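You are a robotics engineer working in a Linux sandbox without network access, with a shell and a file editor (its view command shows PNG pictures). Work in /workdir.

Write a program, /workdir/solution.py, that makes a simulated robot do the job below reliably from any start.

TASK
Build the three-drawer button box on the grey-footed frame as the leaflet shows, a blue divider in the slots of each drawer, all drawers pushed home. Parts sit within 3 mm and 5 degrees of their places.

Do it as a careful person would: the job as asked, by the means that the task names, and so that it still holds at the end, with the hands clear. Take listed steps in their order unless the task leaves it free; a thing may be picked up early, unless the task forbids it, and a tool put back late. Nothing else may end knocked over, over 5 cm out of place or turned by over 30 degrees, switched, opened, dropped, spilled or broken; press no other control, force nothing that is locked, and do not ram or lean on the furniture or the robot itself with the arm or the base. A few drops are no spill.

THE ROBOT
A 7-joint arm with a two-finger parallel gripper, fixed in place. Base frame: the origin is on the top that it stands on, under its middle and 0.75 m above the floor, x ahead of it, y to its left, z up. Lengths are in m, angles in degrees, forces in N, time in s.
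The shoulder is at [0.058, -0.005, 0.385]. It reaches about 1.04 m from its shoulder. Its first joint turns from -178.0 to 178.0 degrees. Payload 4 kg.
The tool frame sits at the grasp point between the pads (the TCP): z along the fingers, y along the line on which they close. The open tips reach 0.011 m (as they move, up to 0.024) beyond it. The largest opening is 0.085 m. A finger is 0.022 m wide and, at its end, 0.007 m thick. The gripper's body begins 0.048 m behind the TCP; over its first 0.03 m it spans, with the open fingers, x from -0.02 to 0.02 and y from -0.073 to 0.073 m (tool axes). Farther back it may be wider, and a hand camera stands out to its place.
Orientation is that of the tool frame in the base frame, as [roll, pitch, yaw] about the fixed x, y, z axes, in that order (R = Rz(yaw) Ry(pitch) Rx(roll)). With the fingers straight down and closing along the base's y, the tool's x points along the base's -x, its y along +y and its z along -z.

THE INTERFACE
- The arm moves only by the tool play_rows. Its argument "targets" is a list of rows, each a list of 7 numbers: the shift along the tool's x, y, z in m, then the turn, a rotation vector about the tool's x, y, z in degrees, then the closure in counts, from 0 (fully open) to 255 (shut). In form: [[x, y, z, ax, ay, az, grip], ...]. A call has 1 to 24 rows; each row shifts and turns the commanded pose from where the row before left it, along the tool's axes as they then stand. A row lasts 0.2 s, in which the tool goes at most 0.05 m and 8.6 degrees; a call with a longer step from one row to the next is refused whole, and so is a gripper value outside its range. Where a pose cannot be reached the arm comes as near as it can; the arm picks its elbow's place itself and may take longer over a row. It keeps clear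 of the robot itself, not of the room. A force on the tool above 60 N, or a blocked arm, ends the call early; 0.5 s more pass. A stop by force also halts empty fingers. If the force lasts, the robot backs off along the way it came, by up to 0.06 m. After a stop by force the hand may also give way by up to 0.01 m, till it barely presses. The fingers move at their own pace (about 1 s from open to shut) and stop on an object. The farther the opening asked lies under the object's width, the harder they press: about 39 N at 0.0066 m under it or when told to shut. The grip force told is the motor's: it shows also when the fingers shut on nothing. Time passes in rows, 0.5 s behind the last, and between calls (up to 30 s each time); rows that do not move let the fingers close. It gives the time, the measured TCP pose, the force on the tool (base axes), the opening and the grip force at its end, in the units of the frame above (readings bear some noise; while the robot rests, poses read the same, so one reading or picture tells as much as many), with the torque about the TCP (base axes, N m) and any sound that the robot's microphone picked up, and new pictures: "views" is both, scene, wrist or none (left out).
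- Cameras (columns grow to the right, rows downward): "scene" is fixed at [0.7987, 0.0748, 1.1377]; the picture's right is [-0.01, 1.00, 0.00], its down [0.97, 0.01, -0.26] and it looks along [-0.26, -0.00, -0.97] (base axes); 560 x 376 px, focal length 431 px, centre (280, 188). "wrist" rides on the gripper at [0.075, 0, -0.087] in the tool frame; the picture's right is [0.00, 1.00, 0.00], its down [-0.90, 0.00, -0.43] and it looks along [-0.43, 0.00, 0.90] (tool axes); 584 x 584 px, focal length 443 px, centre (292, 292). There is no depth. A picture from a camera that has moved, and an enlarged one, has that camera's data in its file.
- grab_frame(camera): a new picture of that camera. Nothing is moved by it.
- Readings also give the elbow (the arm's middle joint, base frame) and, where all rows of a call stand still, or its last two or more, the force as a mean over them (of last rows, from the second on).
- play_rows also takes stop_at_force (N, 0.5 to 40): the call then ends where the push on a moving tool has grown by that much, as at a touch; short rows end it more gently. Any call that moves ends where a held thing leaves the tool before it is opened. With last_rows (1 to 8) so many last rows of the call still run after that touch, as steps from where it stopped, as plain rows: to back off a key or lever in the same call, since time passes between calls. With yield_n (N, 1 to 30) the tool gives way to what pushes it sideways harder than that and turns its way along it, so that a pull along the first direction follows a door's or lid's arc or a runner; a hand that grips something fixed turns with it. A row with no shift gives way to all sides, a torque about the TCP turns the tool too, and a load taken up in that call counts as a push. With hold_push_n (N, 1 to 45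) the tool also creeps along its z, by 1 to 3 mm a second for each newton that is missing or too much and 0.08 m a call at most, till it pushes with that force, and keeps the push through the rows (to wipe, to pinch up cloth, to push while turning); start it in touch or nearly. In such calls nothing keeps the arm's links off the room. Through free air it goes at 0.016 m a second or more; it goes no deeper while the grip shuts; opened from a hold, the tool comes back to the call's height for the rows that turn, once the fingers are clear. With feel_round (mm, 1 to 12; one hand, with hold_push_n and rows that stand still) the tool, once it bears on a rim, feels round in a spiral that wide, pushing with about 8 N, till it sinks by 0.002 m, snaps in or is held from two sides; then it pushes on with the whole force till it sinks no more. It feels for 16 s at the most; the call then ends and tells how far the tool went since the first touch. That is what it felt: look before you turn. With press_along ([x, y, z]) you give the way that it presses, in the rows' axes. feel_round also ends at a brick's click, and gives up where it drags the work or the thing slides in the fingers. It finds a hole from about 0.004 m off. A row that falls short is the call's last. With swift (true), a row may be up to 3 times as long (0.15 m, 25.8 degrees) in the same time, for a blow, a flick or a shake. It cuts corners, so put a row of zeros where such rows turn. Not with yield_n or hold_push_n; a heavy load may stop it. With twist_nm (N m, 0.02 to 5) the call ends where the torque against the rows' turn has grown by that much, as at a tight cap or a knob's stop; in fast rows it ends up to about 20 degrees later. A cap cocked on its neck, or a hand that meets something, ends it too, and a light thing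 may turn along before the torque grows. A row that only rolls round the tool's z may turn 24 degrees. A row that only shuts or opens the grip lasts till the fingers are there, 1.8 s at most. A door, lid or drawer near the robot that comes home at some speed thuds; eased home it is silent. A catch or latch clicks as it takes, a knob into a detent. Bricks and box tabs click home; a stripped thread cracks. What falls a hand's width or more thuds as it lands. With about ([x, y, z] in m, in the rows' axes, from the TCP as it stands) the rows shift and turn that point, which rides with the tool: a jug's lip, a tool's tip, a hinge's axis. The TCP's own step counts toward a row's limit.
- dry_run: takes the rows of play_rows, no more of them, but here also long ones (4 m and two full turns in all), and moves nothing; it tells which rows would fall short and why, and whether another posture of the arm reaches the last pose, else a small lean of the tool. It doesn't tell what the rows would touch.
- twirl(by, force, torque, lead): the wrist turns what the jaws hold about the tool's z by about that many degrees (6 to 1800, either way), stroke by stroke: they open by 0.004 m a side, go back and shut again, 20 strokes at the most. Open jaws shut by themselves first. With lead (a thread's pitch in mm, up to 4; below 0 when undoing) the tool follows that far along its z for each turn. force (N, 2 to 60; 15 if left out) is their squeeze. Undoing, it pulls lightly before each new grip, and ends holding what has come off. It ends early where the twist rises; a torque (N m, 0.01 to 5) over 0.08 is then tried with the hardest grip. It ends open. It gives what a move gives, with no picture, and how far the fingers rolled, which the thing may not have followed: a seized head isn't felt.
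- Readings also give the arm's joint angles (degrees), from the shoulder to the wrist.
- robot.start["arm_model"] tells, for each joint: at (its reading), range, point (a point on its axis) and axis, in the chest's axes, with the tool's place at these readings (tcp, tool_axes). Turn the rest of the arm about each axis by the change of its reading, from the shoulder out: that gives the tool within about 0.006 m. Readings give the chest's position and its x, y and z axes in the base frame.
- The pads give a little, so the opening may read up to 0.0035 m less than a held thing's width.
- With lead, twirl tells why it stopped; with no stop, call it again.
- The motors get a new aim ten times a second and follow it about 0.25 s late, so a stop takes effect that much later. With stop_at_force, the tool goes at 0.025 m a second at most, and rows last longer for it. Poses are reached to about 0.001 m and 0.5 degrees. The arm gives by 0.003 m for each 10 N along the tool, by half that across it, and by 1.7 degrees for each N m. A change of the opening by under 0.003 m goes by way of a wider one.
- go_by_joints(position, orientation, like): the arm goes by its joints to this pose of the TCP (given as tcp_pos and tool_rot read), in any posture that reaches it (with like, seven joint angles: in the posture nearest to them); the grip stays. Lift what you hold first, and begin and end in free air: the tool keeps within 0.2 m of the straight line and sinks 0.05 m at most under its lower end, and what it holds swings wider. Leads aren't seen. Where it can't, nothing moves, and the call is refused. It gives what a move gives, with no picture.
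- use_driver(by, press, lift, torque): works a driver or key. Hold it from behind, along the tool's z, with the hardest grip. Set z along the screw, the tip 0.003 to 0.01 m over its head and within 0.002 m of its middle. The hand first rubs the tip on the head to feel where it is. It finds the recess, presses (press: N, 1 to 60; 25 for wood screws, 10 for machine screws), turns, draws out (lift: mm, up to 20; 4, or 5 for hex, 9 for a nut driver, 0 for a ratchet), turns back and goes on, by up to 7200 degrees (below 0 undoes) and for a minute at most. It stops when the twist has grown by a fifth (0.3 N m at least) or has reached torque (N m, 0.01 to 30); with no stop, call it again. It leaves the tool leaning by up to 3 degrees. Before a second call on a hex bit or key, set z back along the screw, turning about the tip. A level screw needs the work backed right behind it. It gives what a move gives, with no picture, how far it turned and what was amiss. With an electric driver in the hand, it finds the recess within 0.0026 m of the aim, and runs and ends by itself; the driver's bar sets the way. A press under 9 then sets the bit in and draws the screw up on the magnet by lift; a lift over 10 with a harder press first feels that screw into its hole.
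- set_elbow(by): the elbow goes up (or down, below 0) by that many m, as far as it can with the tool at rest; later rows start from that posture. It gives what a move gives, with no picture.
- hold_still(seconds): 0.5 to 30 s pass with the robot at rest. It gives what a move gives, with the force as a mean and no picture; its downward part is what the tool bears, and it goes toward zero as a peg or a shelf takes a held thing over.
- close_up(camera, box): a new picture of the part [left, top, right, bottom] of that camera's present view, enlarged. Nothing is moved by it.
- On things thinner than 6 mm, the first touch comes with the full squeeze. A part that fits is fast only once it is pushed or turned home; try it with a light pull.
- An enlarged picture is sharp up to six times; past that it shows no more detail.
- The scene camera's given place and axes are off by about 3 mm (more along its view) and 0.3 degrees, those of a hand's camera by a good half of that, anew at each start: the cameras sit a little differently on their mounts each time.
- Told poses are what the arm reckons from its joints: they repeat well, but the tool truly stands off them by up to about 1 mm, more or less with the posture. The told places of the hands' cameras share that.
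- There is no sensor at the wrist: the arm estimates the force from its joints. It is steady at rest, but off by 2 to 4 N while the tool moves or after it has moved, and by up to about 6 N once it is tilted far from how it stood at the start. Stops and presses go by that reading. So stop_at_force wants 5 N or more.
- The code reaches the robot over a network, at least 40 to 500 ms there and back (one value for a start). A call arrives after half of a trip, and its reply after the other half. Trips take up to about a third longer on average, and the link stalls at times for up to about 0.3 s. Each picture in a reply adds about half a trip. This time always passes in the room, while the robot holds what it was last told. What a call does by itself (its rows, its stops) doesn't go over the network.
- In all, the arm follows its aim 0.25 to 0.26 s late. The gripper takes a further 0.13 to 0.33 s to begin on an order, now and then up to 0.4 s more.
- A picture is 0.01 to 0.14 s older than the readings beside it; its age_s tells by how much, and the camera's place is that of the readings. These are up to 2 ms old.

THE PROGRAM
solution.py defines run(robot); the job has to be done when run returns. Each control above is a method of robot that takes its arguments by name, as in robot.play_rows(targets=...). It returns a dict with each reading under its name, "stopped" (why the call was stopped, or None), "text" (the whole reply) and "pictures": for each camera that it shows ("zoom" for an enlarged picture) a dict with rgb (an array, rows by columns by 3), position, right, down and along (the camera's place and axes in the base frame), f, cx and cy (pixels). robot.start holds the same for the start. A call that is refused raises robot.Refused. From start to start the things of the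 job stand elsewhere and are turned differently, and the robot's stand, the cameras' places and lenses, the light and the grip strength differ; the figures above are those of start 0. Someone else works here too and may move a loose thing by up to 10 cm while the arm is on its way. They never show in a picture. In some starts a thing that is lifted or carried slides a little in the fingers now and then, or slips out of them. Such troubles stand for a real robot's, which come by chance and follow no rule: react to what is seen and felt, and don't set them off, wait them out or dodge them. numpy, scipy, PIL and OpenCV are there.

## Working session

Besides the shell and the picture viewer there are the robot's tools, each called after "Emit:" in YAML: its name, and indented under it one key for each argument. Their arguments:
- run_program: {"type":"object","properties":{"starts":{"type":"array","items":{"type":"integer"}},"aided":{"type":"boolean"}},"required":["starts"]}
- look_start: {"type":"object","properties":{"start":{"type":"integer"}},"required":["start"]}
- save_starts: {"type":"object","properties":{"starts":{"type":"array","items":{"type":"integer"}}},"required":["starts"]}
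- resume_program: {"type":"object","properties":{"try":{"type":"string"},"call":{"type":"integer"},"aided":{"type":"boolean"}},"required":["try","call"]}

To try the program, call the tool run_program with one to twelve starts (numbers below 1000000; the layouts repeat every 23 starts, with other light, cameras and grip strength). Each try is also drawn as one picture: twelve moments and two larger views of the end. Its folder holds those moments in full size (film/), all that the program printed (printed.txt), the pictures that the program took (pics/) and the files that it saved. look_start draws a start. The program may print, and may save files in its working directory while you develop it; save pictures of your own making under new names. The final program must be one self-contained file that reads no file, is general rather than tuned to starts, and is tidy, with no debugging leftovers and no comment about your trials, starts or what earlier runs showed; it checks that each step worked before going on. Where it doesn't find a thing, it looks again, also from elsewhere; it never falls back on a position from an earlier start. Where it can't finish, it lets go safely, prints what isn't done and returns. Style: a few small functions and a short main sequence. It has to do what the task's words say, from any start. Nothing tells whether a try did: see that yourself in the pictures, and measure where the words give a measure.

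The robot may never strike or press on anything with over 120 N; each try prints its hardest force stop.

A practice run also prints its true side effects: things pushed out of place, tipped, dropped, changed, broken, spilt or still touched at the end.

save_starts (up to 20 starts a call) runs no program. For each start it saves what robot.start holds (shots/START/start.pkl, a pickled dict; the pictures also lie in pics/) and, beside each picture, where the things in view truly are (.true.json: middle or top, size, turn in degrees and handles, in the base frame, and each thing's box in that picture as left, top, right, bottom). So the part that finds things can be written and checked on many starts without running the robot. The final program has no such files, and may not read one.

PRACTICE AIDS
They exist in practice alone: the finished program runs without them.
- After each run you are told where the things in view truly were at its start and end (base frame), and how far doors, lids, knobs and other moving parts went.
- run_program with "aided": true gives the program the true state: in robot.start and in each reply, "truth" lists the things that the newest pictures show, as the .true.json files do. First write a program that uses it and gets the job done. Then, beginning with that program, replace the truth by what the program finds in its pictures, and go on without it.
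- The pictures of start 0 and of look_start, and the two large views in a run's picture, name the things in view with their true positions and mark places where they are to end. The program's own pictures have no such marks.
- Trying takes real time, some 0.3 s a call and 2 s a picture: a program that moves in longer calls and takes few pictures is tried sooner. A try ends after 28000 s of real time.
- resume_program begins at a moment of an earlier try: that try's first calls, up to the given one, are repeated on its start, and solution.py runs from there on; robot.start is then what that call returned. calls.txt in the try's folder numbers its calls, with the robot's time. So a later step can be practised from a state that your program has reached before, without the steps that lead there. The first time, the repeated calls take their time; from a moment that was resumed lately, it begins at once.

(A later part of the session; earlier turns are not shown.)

```bash
cd /workdir && wc -l src/*.py && ls runs | tail -20 && cat dev/build.sh && cat runs/033_start19/printed.txt | head -150
```

```text
  188 src/a_geo.py
  181 src/b_vision.py
  198 src/c_survey.py
  167 src/d_arm.py
  242 src/e_plan.py
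  426 src/f_job.py
 1402 total
027_start6
027_start7
028_start17
028_start7
029_start17
029_start7
030_start7
031_start7
032_start0
032_start11
032_start13
032_start2
032_start20
032_start6
033_start1
033_start10
033_start14
033_start19
033_start4
033_start8
#!/bin/bash
cd /workdir; cat src/*.py > solution.py; [ "$1" = final ] || cat dev/debug.py $1 >> solution.py; python3 -c "import solution" && wc -l solution.py; rm -rf __pycache__
[   0.0 c0] attempt 0 drawer
[   0.0 c0] survey {'drawer': 3, 'divider': 3, 'frame': 2, 'tray': 1, 0: 1}
[   0.0 c0] park (0, 25)
[  10.0 c3]    v1 find_leaflet leaflet share 1.00 n 137 d [-9.8 -5.8  0.7] [0.09, 0.92, -1.8] [355.5 320.6   3.5] yaw 47.98 tilt 0.10,-28.57
[  10.0 c4]    v2 identify frame share 0.89 surplus 182 blue 0.00 n 429 [538.2 -33.6  -1.6] yaw 167.20 tilt 0.13,-0.20
[  10.0 c4]    v2 identify frame share 0.89 surplus 182 blue 0.00 n 429 [538.2 -33.6  -1.6] yaw 167.20 tilt 0.13,-0.20
[  10.0 c5]    v3 identify tray share 0.98 surplus 207 blue 0.00 n 404 [ 142.5 -235.8   -4.6] yaw -28.09 tilt -0.19,0.09
[  10.0 c6]    v4 identify 0 share 0.94 surplus 224 blue 0.00 n 454 [327.3  48.2   6.2] yaw -108.42 tilt -0.21,-0.17
[  10.0 c6]    v4 identify 0 share 0.94 surplus 225 blue 0.00 n 454 [327.1  48.2   5.9] yaw -108.46 tilt -0.17,-0.23
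[  10.0 c7]    v5 identify frame share 0.96 surplus 201 blue 0.00 n 399 [ 386.9 -176.6   -3.3] yaw -141.81 tilt -0.03,-0.18
[  10.0 c7]    v5 identify frame share 0.96 surplus 201 blue 0.00 n 399 [ 386.9 -176.6   -3.3] yaw -141.81 tilt -0.03,-0.18
[  10.0 c8]    v6 identify drawer share 0.98 surplus 220 blue 0.00 n 457 [806.7 244.7  -0.5] yaw 124.94 tilt 0.24,-0.31
[  10.0 c9]    v7 identify drawer share 0.95 surplus 224 blue 0.00 n 471 [560.  237.3  -1. ] yaw 45.79 tilt 0.26,0.40
[  10.0 c10]    v8 identify drawer share 0.89 surplus 198 blue 0.00 n 472 [684.6  69.5  -2. ] yaw 117.97 tilt 0.37,-0.36
[  10.0 c11]    v9 identify divider share 0.93 surplus 81 blue 0.35 n 217 [666.2 382.9   6.2] yaw 44.63 tilt 0.02,0.03
[  10.0 c11]    v9 identify divider share 0.77 surplus 70 blue 0.33 n 217 [609.4 326.6   5.9] yaw 44.61 tilt 0.10,-0.01
[  10.0 c11]    v9 identify divider share 0.77 surplus 73 blue 0.29 n 217 [637.8 354.8   6. ] yaw -135.39 tilt -0.09,0.02
[  10.0 c11] fetch drawer [560.  237.3   0. ] yaw 45.79 tilt 0.00,0.00 at [-41.  -56.5  52.3] down [ 0.3  0.4 -0.9] roll 0 w 3 dip 0 cost 14.2 joints [-10.8 -10.8   0.8 113.2  -1.2  52.8   2.6]
[  10.0 c11] LET-GO PLAN {6: [7], 5: [13], 7: [7]}
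[  43.2 c16]    elbow [-1.2, 48.4, -21.3, 119.3, 7.0, -10.8, -151.5]
[  45.5 c18]    v10 sight drawer share 0.91 n 457 d [-6.8 -3.2 -0.8] [-0.16, 0.06, 0.23] [557.5 230.2  -0.8] yaw 46.01 tilt -0.06,-0.16
[  45.5 c18]    fetch error drawer 7.9 [-6.8 -3.2 -0.8] [-0.2  0.1  0.2]
[  49.6 c20]    elbow [-6.2, 53.6, -18.8, 113.9, 33.1, -9.9, -169.9]
[  53.7 c22]    ease 23 left [ 0.2 -0.3 -0. ] [-0.   0.2 -0. ] F [-0.7, 0.8, 0.6]
Step 1: the fingers did not close on the drawer as they should
[  55.2 c23] recover put_back False w 0.0
[  57.6 c25] attempt 0 drawer
[  57.6 c25] survey {'drawer': 1}
[  63.1 c27]    elbow [-2.5, 36.2, -13.6, 113.2, -53.7, 12.6, -90.1]
[  65.3 c30]    v12 identify frame share 0.00 surplus -inf blue 0.00 n 3 [894.9 668.3   0. ] yaw -129.71 tilt 0.00,0.00
[  65.3 c30]    v12 identify frame share 0.00 surplus -inf blue 0.00 n 2 [904.1 678.    0. ] yaw 51.61 tilt 0.00,0.00
[  65.3 c31]    v13 identify frame share 0.00 surplus -inf blue 0.00 n 0 [836. 916.   0.] yaw 0.00 tilt 0.00,0.00
[  65.3 c31]    v13 identify frame share 0.00 surplus -inf blue 0.00 n 0 [836. 916.   0.] yaw 0.00 tilt 0.00,0.00
[  65.3 c32]    v14 identify frame share 0.00 surplus -inf blue 0.00 n 0 [1096.   510.9    0. ] yaw 36.18 tilt 0.00,0.00
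[  65.3 c32]    v14 identify 0 share 0.43 surplus -1 blue 0.00 n 21 [1104.5  524.1    8.4] yaw 21.70 tilt -0.02,0.02
[  65.3 c33]    v15 identify frame share 0.13 surplus -28 blue 0.00 n 97 [1089.4  870.7   -0.1] yaw -178.86 tilt 0.01,0.01
[  65.3 c33]    v15 identify frame share 0.00 surplus -11 blue 0.00 n 30 [1075.3  877.2    0. ] yaw 54.93 tilt 0.00,0.00
[  65.3 c34]    v16 identify drawer share 0.94 surplus 129 blue 0.00 n 276 [511.9 267.3  -1.6] yaw 45.45 tilt 0.21,0.01
[  65.3 c34] fetch drawer [805.9 239.8  -1.7] yaw 125.14 tilt -0.12,0.07 at [53.5  3.6 46. ] down [ 0.2  0.1 -1. ] roll 0 w 3 dip 0 cost 8.0 joints [ -2.3  36.2 -13.6 113.3 -53.7  12.5 -90.2] DETOUR to [ 124. -459.    0.] yaw 0.00 tilt 0.00,0.00
[ 111.2 c40]    v17 sight drawer share 0.94 n 373 d [0.5 1.7 1.3] [-0.1, 0.08, 0.07] [804.3 239.3  -0.4] yaw 125.21 tilt -0.20,-0.03
[ 111.2 c40]    fetch error drawer 2.3 [0.5 1.7 1.3] [-0.1  0.1  0.1]
[ 116.0 c42]    ease 36 left [-0.6 -0.4  0.3] [-0.1  0.1  0.2] F [-0.8, -0.7, 1.5]
[ 118.5 c44]    v18 fetch drawer share 0.94 n 180 d [-0.   0.2 -0. ] [-0.19, 0.0, -0.04] [804.5 239.2  -0.4] yaw 125.44 tilt -0.38,-0.03
[ 118.5 c44]    v18 fetch drawer share 0.94 n 178 d [-0.1 -0.  -0.1] [-0.13, 0.11, -0.08] [804.6 239.1  -0.2] yaw 125.49 tilt -0.53,-0.14
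[ 120.2 c45] set_down w 2.7
[ 136.4 c49]    ease 129 left [ 0.1  0.7 -0.1] [ 0.2 -0.1  0.3] F [-0.3, 0.0, 0.3]
[ 136.4 c49] let_go [ 124. -459.    0.] yaw 0.00 tilt 0.00,0.00 joints [-69.2  50.8   5.4 116.7  -7.3  -1.6 -10.4] ideal [-72.3  50.7   0.  117.3   0.   -2.3 -17.5]
[ 137.7 c50] attempt 0 drawer
[ 137.7 c50] fetch drawer [ 124. -459.    0.] yaw 0.00 tilt 0.00,0.00 at [ 27.  -56.5  52.3] down [ 0.5  0.  -0.9] roll 0 w 3 dip 0 cost 5.6 joints [-69.3  50.9   5.3 116.5  -7.4  -1.5 -10.5]
[ 149.2 c52]    TEXT ['the wrist leant on something, up to 20 N']
[ 150.5 c53]    TEXT ['the wrist leant on something, up to 51 N']
[ 151.4 c54]    TEXT ['the wrist leant on something, up to 51 N']
[ 151.4 c54]    v19 sight drawer share 0.88 n 461 d [ 0.2 -0.6 -0.6] [-0.07, 0.23, -0.07] [ 124.2 -459.6   -0.6] yaw -0.07 tilt -0.23,-0.07
[ 151.4 c54]    fetch error drawer 1.2 [ 0.2 -0.6 -0.6] [-0.1  0.2 -0.1]
[ 153.3 c55]    STOP stopped in row 4: the arm was blocked (hand on something out [-1.5, -2.0, 0.4] [0.1101, -0.4621, 0.1075] [-97.8, 50.8, 7.9, 101.0, -49.7, 49.3, -36.7]
[ 153.3 c55]    TEXT ['the wrist leant on something, up to 67 N']
Step 1: stopped in row 4: the arm was blocked (hand on something outside); the commanded pose is now the measured one
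[ 153.3 c55] recover put_back False w 18.0
[ 154.4 c56] attempt 0 drawer
[ 154.4 c56] fetch drawer [ 124.2 -459.6   -0.6] yaw -0.07 tilt -0.23,-0.07 at [ 27.  -56.5  52.3] down [ 0.5 -0.  -0.9] roll 0 w 3 dip 0 cost 5.6 joints [-97.8  50.8   8.  101.  -49.7  49.2 -36.7]
[ 161.7 c57]    TEXT ['the wrist leant on something, up to 37 N']
[ 163.0 c58]    TEXT ['the wrist leant on something, up to 54 N']
[ 163.9 c59]    TEXT ['the wrist leant on something, up to 42 N']
[ 163.9 c59]    v20 sight drawer share 0.88 n 461 d [0.1 0.1 0.1] [0.01, -0.04, -0.04] [ 124.3 -459.6   -0.5] yaw -0.10 tilt -0.20,-0.06
[ 163.9 c59]    fetch error drawer 0.2 [0.1 0.1 0.1] [ 0. -0. -0.]
[ 165.7 c60]    STOP stopped in row 4: the arm was blocked (hand on something out [-0.7, -0.9, -0.1] [0.1098, -0.4666, 0.1062] [-97.8, 50.9, 7.7, 100.9, -50.4, 48.5, -36.1]
[ 165.7 c60]    TEXT ['the wrist leant on something, up to 64 N']
Step 1: stopped in row 4: the arm was blocked (hand on something outside); the commanded pose is now the measured one
[ 165.7 c60] recover put_back False w 18.0
[ 166.8 c61]    TEXT ['the wrist leant on something, up to 4 N']
[ 166.8 c61] attempt 0 drawer
[ 166.8 c61] fetch drawer [ 124.3 -459.6   -0.5] yaw -0.10 tilt -0.20,-0.06 at [ 27.  -56.5  52.3] down [ 0.5 -0.  -0.9] roll 0 w 3 dip 0 cost 5.6 joints [-97.8  50.9   7.8 100.9 -50.3  48.5 -36.1]
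[ 174.6 c62]    TEXT ['the wrist leant on something, up to 14 N']
[ 175.9 c63]    TEXT ['the wrist leant on something, up to 33 N']
[ 176.8 c64]    TEXT ['the wrist leant on something, up to 33 N']
[ 176.8 c64]    v21 sight drawer share 0.92 n 456 d [-0.1  0.1 -0.3] [0.01, -0.01, 0.04] [ 124.2 -459.4   -0.8] yaw -0.06 tilt -0.19,-0.05
[ 176.8 c64]    fetch error drawer 0.3 [-0.1  0.1 -0.3] [ 0. -0.  0.]
[ 178.7 c65]    STOP stopped in row 4: the arm was blocked (hand on something out [-0.7, -0.9, 0.2] [0.1095, -0.4641, 0.1059] [-97.6, 50.9, 8.1, 100.9, -50.0, 48.9, -36.6]
[ 178.7 c65]    TEXT ['the wrist leant on something, up to 79 N']
Step 1: stopped in row 4: the arm was blocked (hand on something outside); the commanded pose is now the measured one
[ 178.7 c65] recover put_back False w 18.0
[ 179.8 c66]    TEXT ['the wrist leant on something, up to 6 N']
[ 179.8 c66] attempt 0 drawer
[ 179.8 c66] fetch drawer [ 124.2 -459.4   -0.8] yaw -0.06 tilt -0.19,-0.05 at [ 27.  -56.5  52.3] down [ 0.5 -0.  -0.9] roll 0 w 3 dip 0 cost 5.6 joints [-97.6  51.    8.1 100.9 -50.1  48.9 -36.6]
[ 187.2 c67]    TEXT ['the wrist leant on something, up to 27 N']
[ 188.6 c68]    TEXT ['the wrist leant on something, up to 59 N']
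[ 189.5 c69]    TEXT ['the wrist leant on something, up to 60 N']
[ 189.5 c69]    v22 sight drawer share 0.88 n 461 d [-0.  -0.2  0.4] [0.01, 0.02, -0.02] [ 124.2 -459.7   -0.4] yaw -0.08 tilt -0.21,-0.05
[ 189.5 c69]    fetch error drawer 0.5 [-0.  -0.2  0.4] [ 0.  0. -0.]
[ 191.2 c70]    STOP stopped in row 3: the arm was blocked (hand on something out [-0.3, -1.4, 0.9] [0.1107, -0.4613, 0.1056] [-97.6, 51.0, 8.1, 100.9, -49.7, 49.3, -36.0]
[ 191.2 c70]    TEXT ['the wrist leant on something, up to 70 N']
Step 1: stopped in row 3: the arm was blocked (hand on something outside); the commanded pose is now the measured one
[ 191.2 c70] recover put_back False w 18.0
[ 192.3 c71] attempt 0 drawer
[ 192.3 c71] fetch drawer [ 124.2 -459.7   -0.4] yaw -0.08 tilt -0.21,-0.05 at [ 27.  -56.5  52.3] down [ 0.5 -0.  -0.9] roll 0 w 3 dip 0 cost 5.6 joints [-97.6  51.    8.1 101.  -49.7  49.3 -36. ]
[ 200.4 c72]    TEXT ['the wrist leant on something, up to 16 N']
[ 201.7 c73]    TEXT ['the wrist leant on something, up to 53 N']
[ 202.6 c74]    TEXT ['the wrist leant on something, up to 53 N']
[ 202.6 c74]    v23 sight drawer share 0.89 n 456 d [ 0.   0.1 -0.2] [0.0, -0.03, 0.05] [ 124.2 -459.6   -0.6] yaw -0.03 tilt -0.18,-0.04
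[ 202.6 c74]    fetch error drawer 0.3 [ 0.   0.1 -0.2] [ 0.  -0.   0.1]
[ 204.4 c75]    STOP stopped in row 4: the arm was blocked (hand on something out [-2.0, -1.5, 0.7] [0.1091, -0.4609, 0.1056] [-97.5, 50.9, 8.3, 101.1, -49.9, 49.3, -36.3]
[ 204.4 c75]    TEXT ['the wrist leant on something, up to 89 N']
Step 1: stopped in row 4: the arm was blocked (hand on something outside); the commanded pose is now the measured one
[ 204.4 c75] recover put_back False w 18.0
[ 205.5 c76] attempt 0 drawer
[ 205.5 c76] fetch drawer [ 124.2 -459.6   -0.6] yaw -0.03 tilt -0.18,-0.04 at [ 27.  -56.5  52.3] down [ 0.5 -0.  -0.9] roll 0 w 3 dip 0 cost 5.6 joints [-97.5  50.9   8.3 101.  -49.8  49.3 -36.3]
[ 213.4 c77]    TEXT ['the wrist leant on something, up to 17 N']
[ 214.7 c78]    TEXT ['the wrist leant on something, up to 44 N']
[ 215.6 c79]    TEXT ['the wrist leant on something, up to 44 N']
[ 215.6 c79]    v24 sight drawer share 0.87 n 461 d [ 0.   0.2 -0. ] [-0.04, 0.07, -0.01] [ 124.3 -459.4   -0.6] yaw -0.04 tilt -0.25,-0.09
[ 215.6 c79]    fetch error drawer 0.3 [ 0.   0.2 -0. ] [-0.   0.1 -0. ]
[ 217.4 c80]    STOP stopped in row 4: the arm was blocked (hand on something out [-0.5, -1.7, 0.9] [0.1108, -0.4638, 0.1061] [-97.5, 50.9, 8.2, 100.9, -50.3, 49.2, -36.1]
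[ 217.4 c80]    TEXT ['the wrist leant on something, up to 66 N']
Step 1: stopped in row 4: the arm was blocked (hand on something outside); the commanded pose is now the measured one
[ 217.4 c80] recover put_back False w 18.0
[ 218.5 c81]    TEXT ['the wrist leant on something, up to 4 N']
[ 218.5 c81] attempt 0 drawer
[ 218.5 c81] fetch drawer [ 124.3 -459.4   -0.6] yaw -0.04 tilt -0.25,-0.09 at [ 27.  -56.5  52.3] down [ 0.5 -0.  -0.9] roll 0 w 3 dip 0 cost 5.6 joints [-97.5  50.9   8.2 100.9 -50.3  49.2 -36.1]
[ 226.3 c82]    TEXT ['the wrist leant on something, up to 27 N']
[ 227.6 c83]    TEXT ['the wrist leant on something, up to 37 N']
[ 228.5 c84]    TEXT ['the wrist leant on something, up to 37 N']
[ 228.5 c84]    v25 sight drawer share 0.89 n 437 d [ 0.1 -0.2 -0.1] [0.03, -0.07, -0.06] [ 124.3 -459.6   -0.7] yaw -0.11 tilt -0.18,-0.06
[ 228.5 c84]    fetch error drawer 0.3 [ 0.1 -0.2 -0.1] [ 0.  -0.1 -0.1]
[ 230.4 c85]    STOP stopped in row 4: the arm was blocked (hand on something out [-0.1, -1.6, 0.6] [0.1085, -0.4633, 0.105] [-97.2, 51.0, 8.7, 100.9, -50.2, 49.1, -36.8]
[ 230.4 c85]    TEXT ['the wrist leant on something, up to 61 N']
Step 1: stopped in row 4: the arm was blocked (hand on something outside); the commanded pose is now the measured one
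[ 230.4 c85] recover put_back False w 18.0
[ 231.5 c86]    TEXT ['the wrist leant on something, up to 4 N']
[ 231.5 c86] attempt 0 drawer
[ 231.5 c86] fetch drawer [ 124.3 -459.6   -0.7] yaw -0.11 tilt -0.18,-0.06 at [ 27.  -56.5  52.3] down [ 0.5 -0.  -0.9] roll 0 w 3 dip 0 cost 5.6 joints [-97.2  51.    8.7 100.9 -50.2  49.1 -36.7]
[ 239.3 c87]    TEXT ['the wrist leant on something, up to 28 N']
[ 240.6 c88]    TEXT ['the wrist leant on something, up to 59 N']
[ 241.6 c89]    TEXT ['the wrist leant on something, up to 59 N']
[ 241.6 c89]    v26 sight drawer share 0.88 n 462 d [-0.1  0.1  0.1] [0.06, 0.05, 0.09] [ 124.2 -459.5   -0.6] yaw -0.02 tilt -0.24,-0.00
[ 241.6 c89]    fetch error drawer 0.3 [-0.1  0.1  0.1] [0.1 0.1 0.1]
[ 243.3 c90]    STOP stopped in row 4: the arm was blocked (hand on something out [-0.7, -1.6, -0.3] [0.1103, -0.4624, 0.106] [-97.4, 50.9, 8.4, 101.1, -50.3, 49.2, -35.8]
[ 243.3 c90]    TEXT ['the wrist leant on something, up to 72 N']
Step 1: stopped in row 4: the arm was blocked (hand on something outside); the commanded pose is now the measured one
[ 243.3 c90] recover put_back False w 18.0
[ 244.4 c91] attempt 0 drawer
[ 244.4 c91] fetch drawer [ 124.2 -459.5   -0.6] yaw -0.02 tilt -0.24,-0.00 at [ 27.  -56.5  52.3] down [ 0.5 -0.  -0.9] roll 0 w 3 dip 0 cost 5.6 joints [-97.4  50.9   8.4 101.1 -50.3  49.2 -35.9]
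[ 252.0 c92]    TEXT ['the wrist leant on something, up to 38 N']
[ 253.3 c93]    TEXT ['the wrist leant on something, up to 46 N']
[ 254.3 c94]    TEXT ['the wrist leant on something, up to 32 N']
[ 254.3 c94]    v27 sight drawer share 0.87 n 449 d [ 0.2 -0.   0. ] [0.01, -0.02, -0.06] [ 124.4 -459.5   -0.6] yaw -0.08 tilt -0.22,0.00
[ 254.3 c94]    fetch error drawer 0.2 [ 0.2 -0.   0. ] [ 0.  -0.  -0.1]
[ 256.1 c95]    STOP stopped in row 4: the arm was blocked (hand on something out [-1.6, -1.0, -0.6] [0.1095, -0.4654, 0.1046] [-97.2, 51.1, 8.6, 100.8, -50.6, 48.9, -36.3]
[ 256.1 c95]    TEXT ['the wrist leant on something, up to 57 N']
Step 1: stopped in row 4: the arm was blocked (hand on something outside); the commanded pose is now the measured one
[ 256.1 c95] recover put_back False w 18.0
```

```bash
cd /workdir && cat src/a_geo.py src/d_arm.py
```

```text
"""Builds the three-drawer button box. Lengths are in mm, angles in degrees, poses are 4x4 matrices."""
import collections
import contextlib
import copy
import functools
import itertools

import cv2
import numpy as np
from numpy.linalg import inv, norm
from scipy.optimize import least_squares
from scipy.spatial.transform import Rotation


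class Trouble(Exception):
    """A step did not go as planned."""


class Slid(Trouble):
    """The part has moved too far in the fingers to be put in its place."""


# ---------------------------------------------------------------- geometry

def pose(position=(0, 0, 0), turn=(0, 0, 0)):
    """The pose with that position and rotation vector."""
    matrix = np.eye(4)
    matrix[:3, :3] = Rotation.from_rotvec(np.array(turn, float), degrees=True).as_matrix()
    matrix[:3, 3] = position
    return matrix


def spin(yaw):
    return pose(turn=(0, 0, yaw))


def moved(matrix, shift):
    result = matrix.copy()
    result[:3, 3] += shift
    return result


def raised(matrix, height):
    return moved(matrix, (0, 0, height))


def apply(matrix, points):
    return np.asarray(points) @ matrix[:3, :3].T + matrix[:3, 3]


def offset(start, end):
    """Shift and rotation vector from one pose to another, in the axes of the first."""
    step = inv(start) @ end
    return np.r_[step[:3, 3], Rotation.from_matrix(step[:3, :3]).as_rotvec(degrees=True)]


def heading(vector):
    return np.degrees(np.arctan2(vector[1], vector[0]))


def wrap(angle):
    return (angle + 180) % 360 - 180


def block(x, y, z, mirror=''):
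    """Boxes as [low corner, high corner]: the given one and its mirror images along the named axes."""
    signs = itertools.product(*[(1, -1) if axis in mirror else (1,) for axis in 'xyz'])
    return [np.sort(np.array([x, y, z], float).T * sign, axis=0) for sign in signs]


def carcass(height):
    return (block((56, 70), (46, 60), (0, height), 'xy') + block((56, 60), (-46, 46), (0, height), 'x')
            + block((-56, 56), (57, 60), (0, height)) + block((-56, 56), (-60, 57), (0, 4)))


# Each shape has its origin in the middle of its underside and its front toward -y.
SHAPES = {
    'frame': carcass(50),
    'base': carcass(50) + block((-74, 74), (-60, 64), (-8, 0)),
    'tray': carcass(26) + block((-56, 56), (-60, -57), (4, 26)),
    'drawer': (block((52, 55), (-58, 58), (0, 43), 'x') + block((-52, 52), (55, 58), (0, 43), 'y')
               + block((-52, 52), (-55, 55), (0, 3)) + block((1.9, 4.7), (49, 55), (3, 31), 'xy')
               + block((-22, 22), (-73, -58), (28.5, 31.5)) + block((-22, 22), (-76, -73), (17, 31.5))),
    'divider': block((-1.5, 1.5), (-54.3, 54.3), (3, 38)) + block((-1.5, 1.5), (-51.3, 51.3), (0, 3)),
    'rack': (block((-58, 58), (-40, 40), (0, 6)) + block((2, 38), (-40, 40), (6, 18), 'x')
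             + block((42, 58), (-40, 40), (6, 18), 'x')),
    'pads': block((-11, 11), (42.6, 49.7), (-26, 11), 'y'),       # of the open gripper, in the tool frame
    'leaflet': block((-210, 210), (0, 1), (0, 305)),
    'wall': block((-2000, 2000), (150, 900), (0, 2000)),
    'table': block((-2000, 2000), (-2000, 2000), (-50, -6)),
    'stand': block((-95, 125), (-130, 227), (0, 105)) + block((-105, -5), (122, 222), (0, 1200)),
}
PEGS = block((60, 66), (50, 56), (50, 58), 'xy')

# The leaflet's steps, and each part's place in the frame or drawer that takes it.
STEPS = ['drawer', 'divider', 'frame', 'drawer', 'divider', 'frame', 'drawer', 'divider', 'tray']
SEATS = {'drawer': (0, -1, 4), 'divider': (0, 0, 3), 'frame': (0, 0, 50), 'tray': (0, 0, 50)}

# Each part's place in the box, and as SHAPES[n] the box as a whole after n steps.
PLACES = [np.zeros(3)] + [np.add(SEATS[kind], (0, 0, n // 3 * 50)) + np.multiply(SEATS['drawer'], kind == 'divider')
                          for n, kind in enumerate(STEPS)]
SHAPES.update({n: [box + place for kind, place in zip(['base', *STEPS[:n]], PLACES) for box in SHAPES[kind]]
               for n in range(len(PLACES))})


@functools.cache
def edge_points(kind):
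    """Points on the edges of a shape, and the direction of the edge at each."""
    boxes, spacing = np.array(SHAPES[kind]), {'pads': 1.5, 'divider': 2, 'leaflet': 8}.get(kind, 4)
    points, axes = [], []
    for corners, axis in itertools.product(boxes, range(3)):
        length = corners[1, axis] - corners[0, axis]
        count = int(length // spacing) or int(length > 2.5)
        for u, v, k in itertools.product((0, 1), (0, 1), range(count)):
            points.append(corners[0] + np.roll([(k + 0.5) / count, u, v], axis) * (corners[1] - corners[0]))
            axes.append(axis)
    points, axes, unit = np.array(points), np.array(axes), np.eye(3)
    filled = 0
    for u, v in itertools.product((0.1, -0.1), repeat=2):
        probe = (points + u * unit[(axes + 1) % 3] + v * unit[(axes + 2) % 3])[:, None]
        filled = filled + ((probe > boxes[:, 0]) & (probe < boxes[:, 1])).all(2).any(1)
    return points[filled % 2 == 1], unit[axes[filled % 2 == 1]]


class Thing:
    """A union of boxes at a pose; it may bring edge points of its own."""

    def __init__(self, kind, where, boxes=None, edges=None):
        self.kind, self.pose, self.edges = kind, where, edges
        self.boxes = np.array(SHAPES[kind] + PEGS * (kind in ('frame', 'base')) if boxes is None else boxes)

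    def at(self, where):
        return Thing(self.kind, where, self.boxes, self.edges)

    def grown(self, margin):
        return Thing(self.kind, self.pose, self.boxes + np.array([[-1], [1]]) * margin)

    @property
    def corners(self):
        return apply(self.pose, list(itertools.product(*zip(self.boxes.min((0, 1)), self.boxes.max((0, 1))))))

    @property
    def middle(self):
        return self.corners.mean(0)

    @property
    def upright(self):
        return self.pose[2, 2] > 0.999

    def turned(self, turn):
        """The thing turned about its middle, by a rotation vector in its own axes."""
        other = self.at(self.pose @ pose(turn=turn))
        return other.at(moved(other.pose, self.middle - other.middle))

    def resting(self, spot):
        """The thing with its middle over the spot and its lowest corner at the spot's height."""
        return self.at(moved(self.pose, np.subtract(spot, (*self.middle[:2], self.corners[:, 2].min()))))

    def error(self, where):
        """How far its worst corner is from where it would be at that pose."""
        return norm(self.corners - self.at(where).corners, axis=1).max()

    def hides(self, points, eye):
        """Which of the points it hides from the eye."""
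        local = inv(self.pose)
        start = apply(local, points)[:, None]
        ray = apply(local, eye) - start + 1e-9
        low, high = (self.boxes[:, 0] + 0.1 - start) / ray, (self.boxes[:, 1] - 0.1 - start) / ray
        enter, leave = np.minimum(low, high).max(2), np.maximum(low, high).min(2)
        return ((enter < leave) & (leave > 0) & (leave < 1)).any(1)

    def gap(self, others):
        """Least clearance to the other things, by separating axes; below 0 where they overlap."""
        least, mine = np.inf, self.pose[:3, :3].T
        for other in others:
            theirs = other.pose[:3, :3].T
            axes = np.vstack([mine, theirs, np.cross(mine[:, None], theirs).reshape(9, 3)])
            size = norm(axes, axis=1, keepdims=True)
            axes = (axes / (size + 1e-9))[size[:, 0] > 0.02]
            (a, span_a), (b, span_b) = self.shadows(axes), other.shadows(axes)
            least = min(least, (abs(a[:, None] - b) - span_a[:, None] - span_b).max(2).min())
        return least

    def shadows(self, axes):
        """Middle and half length of each box along each of the axes."""
        low, high = self.boxes[:, 0], self.boxes[:, 1]
        return apply(self.pose, (low + high) / 2) @ axes.T, (high - low) / 2 @ abs(axes @ self.pose[:3, :3]).T


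# ---------------------------------------------------------------- the arm

SHOULDER = np.array([58, -5, 385.0])
UPPER_ARM, FOREARM, WRIST = 420.8, 314.4, 309.5
MOUNT = pose((75, 0, -87), (0, -25.49, 0)) @ spin(90)       # the wrist camera in the tool frame
PLAY = 15                                                   # how much wider than a part the fingers open
STILL = np.zeros(6)


def pointing(position, direction, lean=0):
    """Fingers down, the camera side facing that direction, and the fingertips leaning toward it."""
    return pose(position, (0, 0, direction)) @ pose(turn=(180, 0, 0)) @ pose(turn=(0, lean, 0))


def hand(tool, width=18, inner=None):
    """The gripper, its camera and the wrist at that tool pose and opening."""
    half = width / 2
    inner = half if inner is None else inner
    return Thing('hand', tool, block((-11, 11), (inner, half + 15), (-16, min(24, 27.6 - width / 5)), 'y')
                 + block((-20, 20), (inner, half + 34), (-38, -16), 'y')
                 + block((-20, 20), (inner, max(64, half + 34)), (-56, -38), 'y') + block((-20, 20), (-64, 64), (-95, -56))
                 + block((-56, 40), (-45, 45), (-360, -90)) + block((40, 102), (-45, 45), (-170, -90))
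                 + block((40, 102), (-22, 22), (-170, -78)))


def wrist_of(tool):
    """From the shoulder to the middle of the wrist."""
    return apply(tool, (0, 0, -WRIST)) - SHOULDER


def facing_of(tool):
    return heading(tool[:3, 1]) + 90


def posture(tool):
    """Roughly the joint angles that reach a tool pose with the elbow up."""
    wrist = wrist_of(tool)
    span, bearing = np.clip(norm(wrist), 200, 730), heading(wrist)
    elbow = np.arccos((span ** 2 - UPPER_ARM ** 2 - FOREARM ** 2) / (2 * UPPER_ARM * FOREARM))
    shoulder = np.arccos(wrist[2] / norm(wrist)) - np.arcsin(FOREARM * np.sin(elbow) / span)
    fingers = (spin(-bearing) @ tool)[:3, 2]
    bend = wrap(np.degrees(np.arctan2(fingers[0], fingers[2]) - shoulder - elbow))
    return np.array([bearing, np.degrees(shoulder), 0, np.degrees(elbow), 0, bend, wrap(facing_of(tool) - bearing)])


def strain(tool):
    """How near a tool pose is to the arm's limits; infinite where it is beyond them."""
    span, joints, lean = norm(wrist_of(tool)), posture(tool), np.degrees(np.arccos(min(1, -tool[2, 2])))
    room = np.array([(span - 262) / 60, (724 - span) / 50, (105 - abs(joints[5])) / 20,
                     (158 - lean / 2 - abs(joints[6])) / 35])
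    return np.inf if room.min() < 0 else 2 * (np.clip(1 - room, 0, 1) ** 2).sum()


def within_reach(tool):
    """The tool pose, moved toward or away from the shoulder as far as the arm needs."""
    wrist = wrist_of(tool)
    radius = np.sqrt(max(np.clip(norm(wrist), 262, 724) ** 2 - wrist[2] ** 2, 0))
    return moved(tool, (*(wrist[:2] * (radius / norm(wrist[:2]) - 1)), 0))


def route(start, end):
    """Tool poses along a straight line, turning the way round that the last joint allows."""
    first, last = posture(start), posture(end)
    turn = last[6] - first[6] + wrap(last[0] - first[0])
    tilt = offset(spin(turn) @ start, end)[3:]
    shift = end[:3, 3] - start[:3, 3]
    count = int(max(norm(shift) / 36, np.hypot(turn, norm(tilt)) / 7.5)) + 1
    return [pose(start[:3, 3] + s * shift, (0, 0, s * turn)) @ moved(start, -start[:3, 3]) @ pose(turn=s * tilt)
            for s in np.arange(count + 1) / count]


class Arm:
    """The robot's controls, with its newest readings."""

    def __init__(self, robot):
        self.robot, self.closure, self.lens = robot, 0, robot.start['pictures']['wrist']
        self.note(robot.start)
        self.levels = {camera: View(picture, pose()).levels for camera, picture in robot.start['pictures'].items()}
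        pads = locate(View(self.lens, MOUNT), Thing('pads', pose()), (7, 7, 9, 0, 0, 0), slack=np.repeat([5, 1e-3], 3))
        self.mount = inv(pads.pose) @ MOUNT     # where the camera truly sits, by how it sees the open fingers

    def note(self, reply):
        self.tool = pose(1000 * np.array(reply['tcp_pos']))
        self.tool[:3, :3] = Rotation.from_euler('xyz', reply['tool_rot'], degrees=True).as_matrix()
        self.width, self.joints = 1000 * reply['gripper_width'], np.array(reply['joint angles'])
        self.elbow = 1000 * np.array(reply['elbow'])
        return reply

    def play(self, rows, **options):
        """Runs rows of shift and turn; gives the last reply, whose 'stopped' tells of an early end."""
        for first in range(0, len(rows), 24):
            targets = [[*map(float, row / [1000, 1000, 1000, 1, 1, 1]), self.closure] for row in rows[first:first + 24]]
            reply = self.note(self.robot.play_rows(targets=targets, **options))
            if reply['stopped']:
                break
        return reply

    def rows(self, poses, step):
        """Rows through the poses; a pose given twice makes a pause."""
        rows = []
        for start, end in zip([self.tool, *poses], poses):
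            way = offset(start, end)
            count = int(max(norm(way[:3]) / step, norm(way[3:]) / min(8, step))) + 1
            stops = [start @ pose(way[:3] * k / count, way[3:] * k / count) for k in range(count + 1)]
            rows += [offset(a, b) for a, b in zip(stops, stops[1:])]
        return rows

    def follow(self, *poses, step=45):
        stopped = self.play(self.rows(poses, step) + [STILL])['stopped']
        if stopped or norm(offset(self.tool, poses[-1])[:3]) > 25:
            raise Trouble(stopped or 'the arm did not get there')

    def glide(self, path):
        """Follows a long path in stages. The elbow swings out to the side as the hand turns, and is raised again."""
        stage = [path[0]]
        for count, where in enumerate(path, 1):
            stage.append(where)
            if abs(posture(where)[6] - posture(stage[0])[6]) > 40 or count == len(path):
                self.follow(*stage)
                stage = [where]
                if abs(apply(spin(-heading(wrist_of(self.tool))), self.elbow - SHOULDER)[1]) > 75:
                    self.note(self.robot.set_elbow(by=0.3))

    def settle(self, goal):
        """Takes out what is left of the way to a near goal."""
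        for _ in range(3):
            if abs(offset(self.tool, goal) / [2, 2, 3, 1, 1, 1]).max() > 0.12:
                self.follow(goal, goal)

    def ease(self, *poses, step=2.5, force=8):
        """Moves gently through the poses and stops at a touch; gives how far short it ended."""
        self.play(self.rows(poses, step) + [STILL], stop_at_force=force)
        return norm(offset(self.tool, poses[-1])[:3])

    def grip(self, width):
        closure = int(np.clip(255 - 3 * width, 0, 255))
        if closure != self.closure:
            self.closure = closure
            self.play([STILL])

    def release(self):
        if self.closure == 255:
            self.grip(max(self.width, 3) + PLAY)

    def swing(self, goal):
        """Goes by the joints, high in free air, and ends with the elbow up and the wrist unwound."""
        try:
            self.note(self.robot.go_by_joints(
                position=(goal[:3, 3] / 1000).tolist(), like=posture(goal).tolist(),
                orientation=Rotation.from_matrix(goal[:3, :3]).as_euler('xyz', degrees=True).tolist()))
        except self.robot.Refused:
            self.glide([within_reach(where) for where in route(self.tool, goal)])

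    def view(self, camera, box=None):
        """A new picture, or an enlarged part of one."""
        if box is None:
            picture = self.play([STILL], views=camera)['pictures'][camera]
        else:
            picture = self.robot.close_up(camera=camera, box=box)['pictures']['zoom']
        where = self.tool @ self.mount
        if camera == 'scene':
            where = pose(1000 * np.asarray(picture['position']))
            axes = np.array([picture['right'], picture['down'], picture['along']])
            where[:3, :3] = Rotation.from_matrix(axes.T).as_matrix()
        return View(picture, where, [hand(self.tool, self.width)], self.levels[camera])
```

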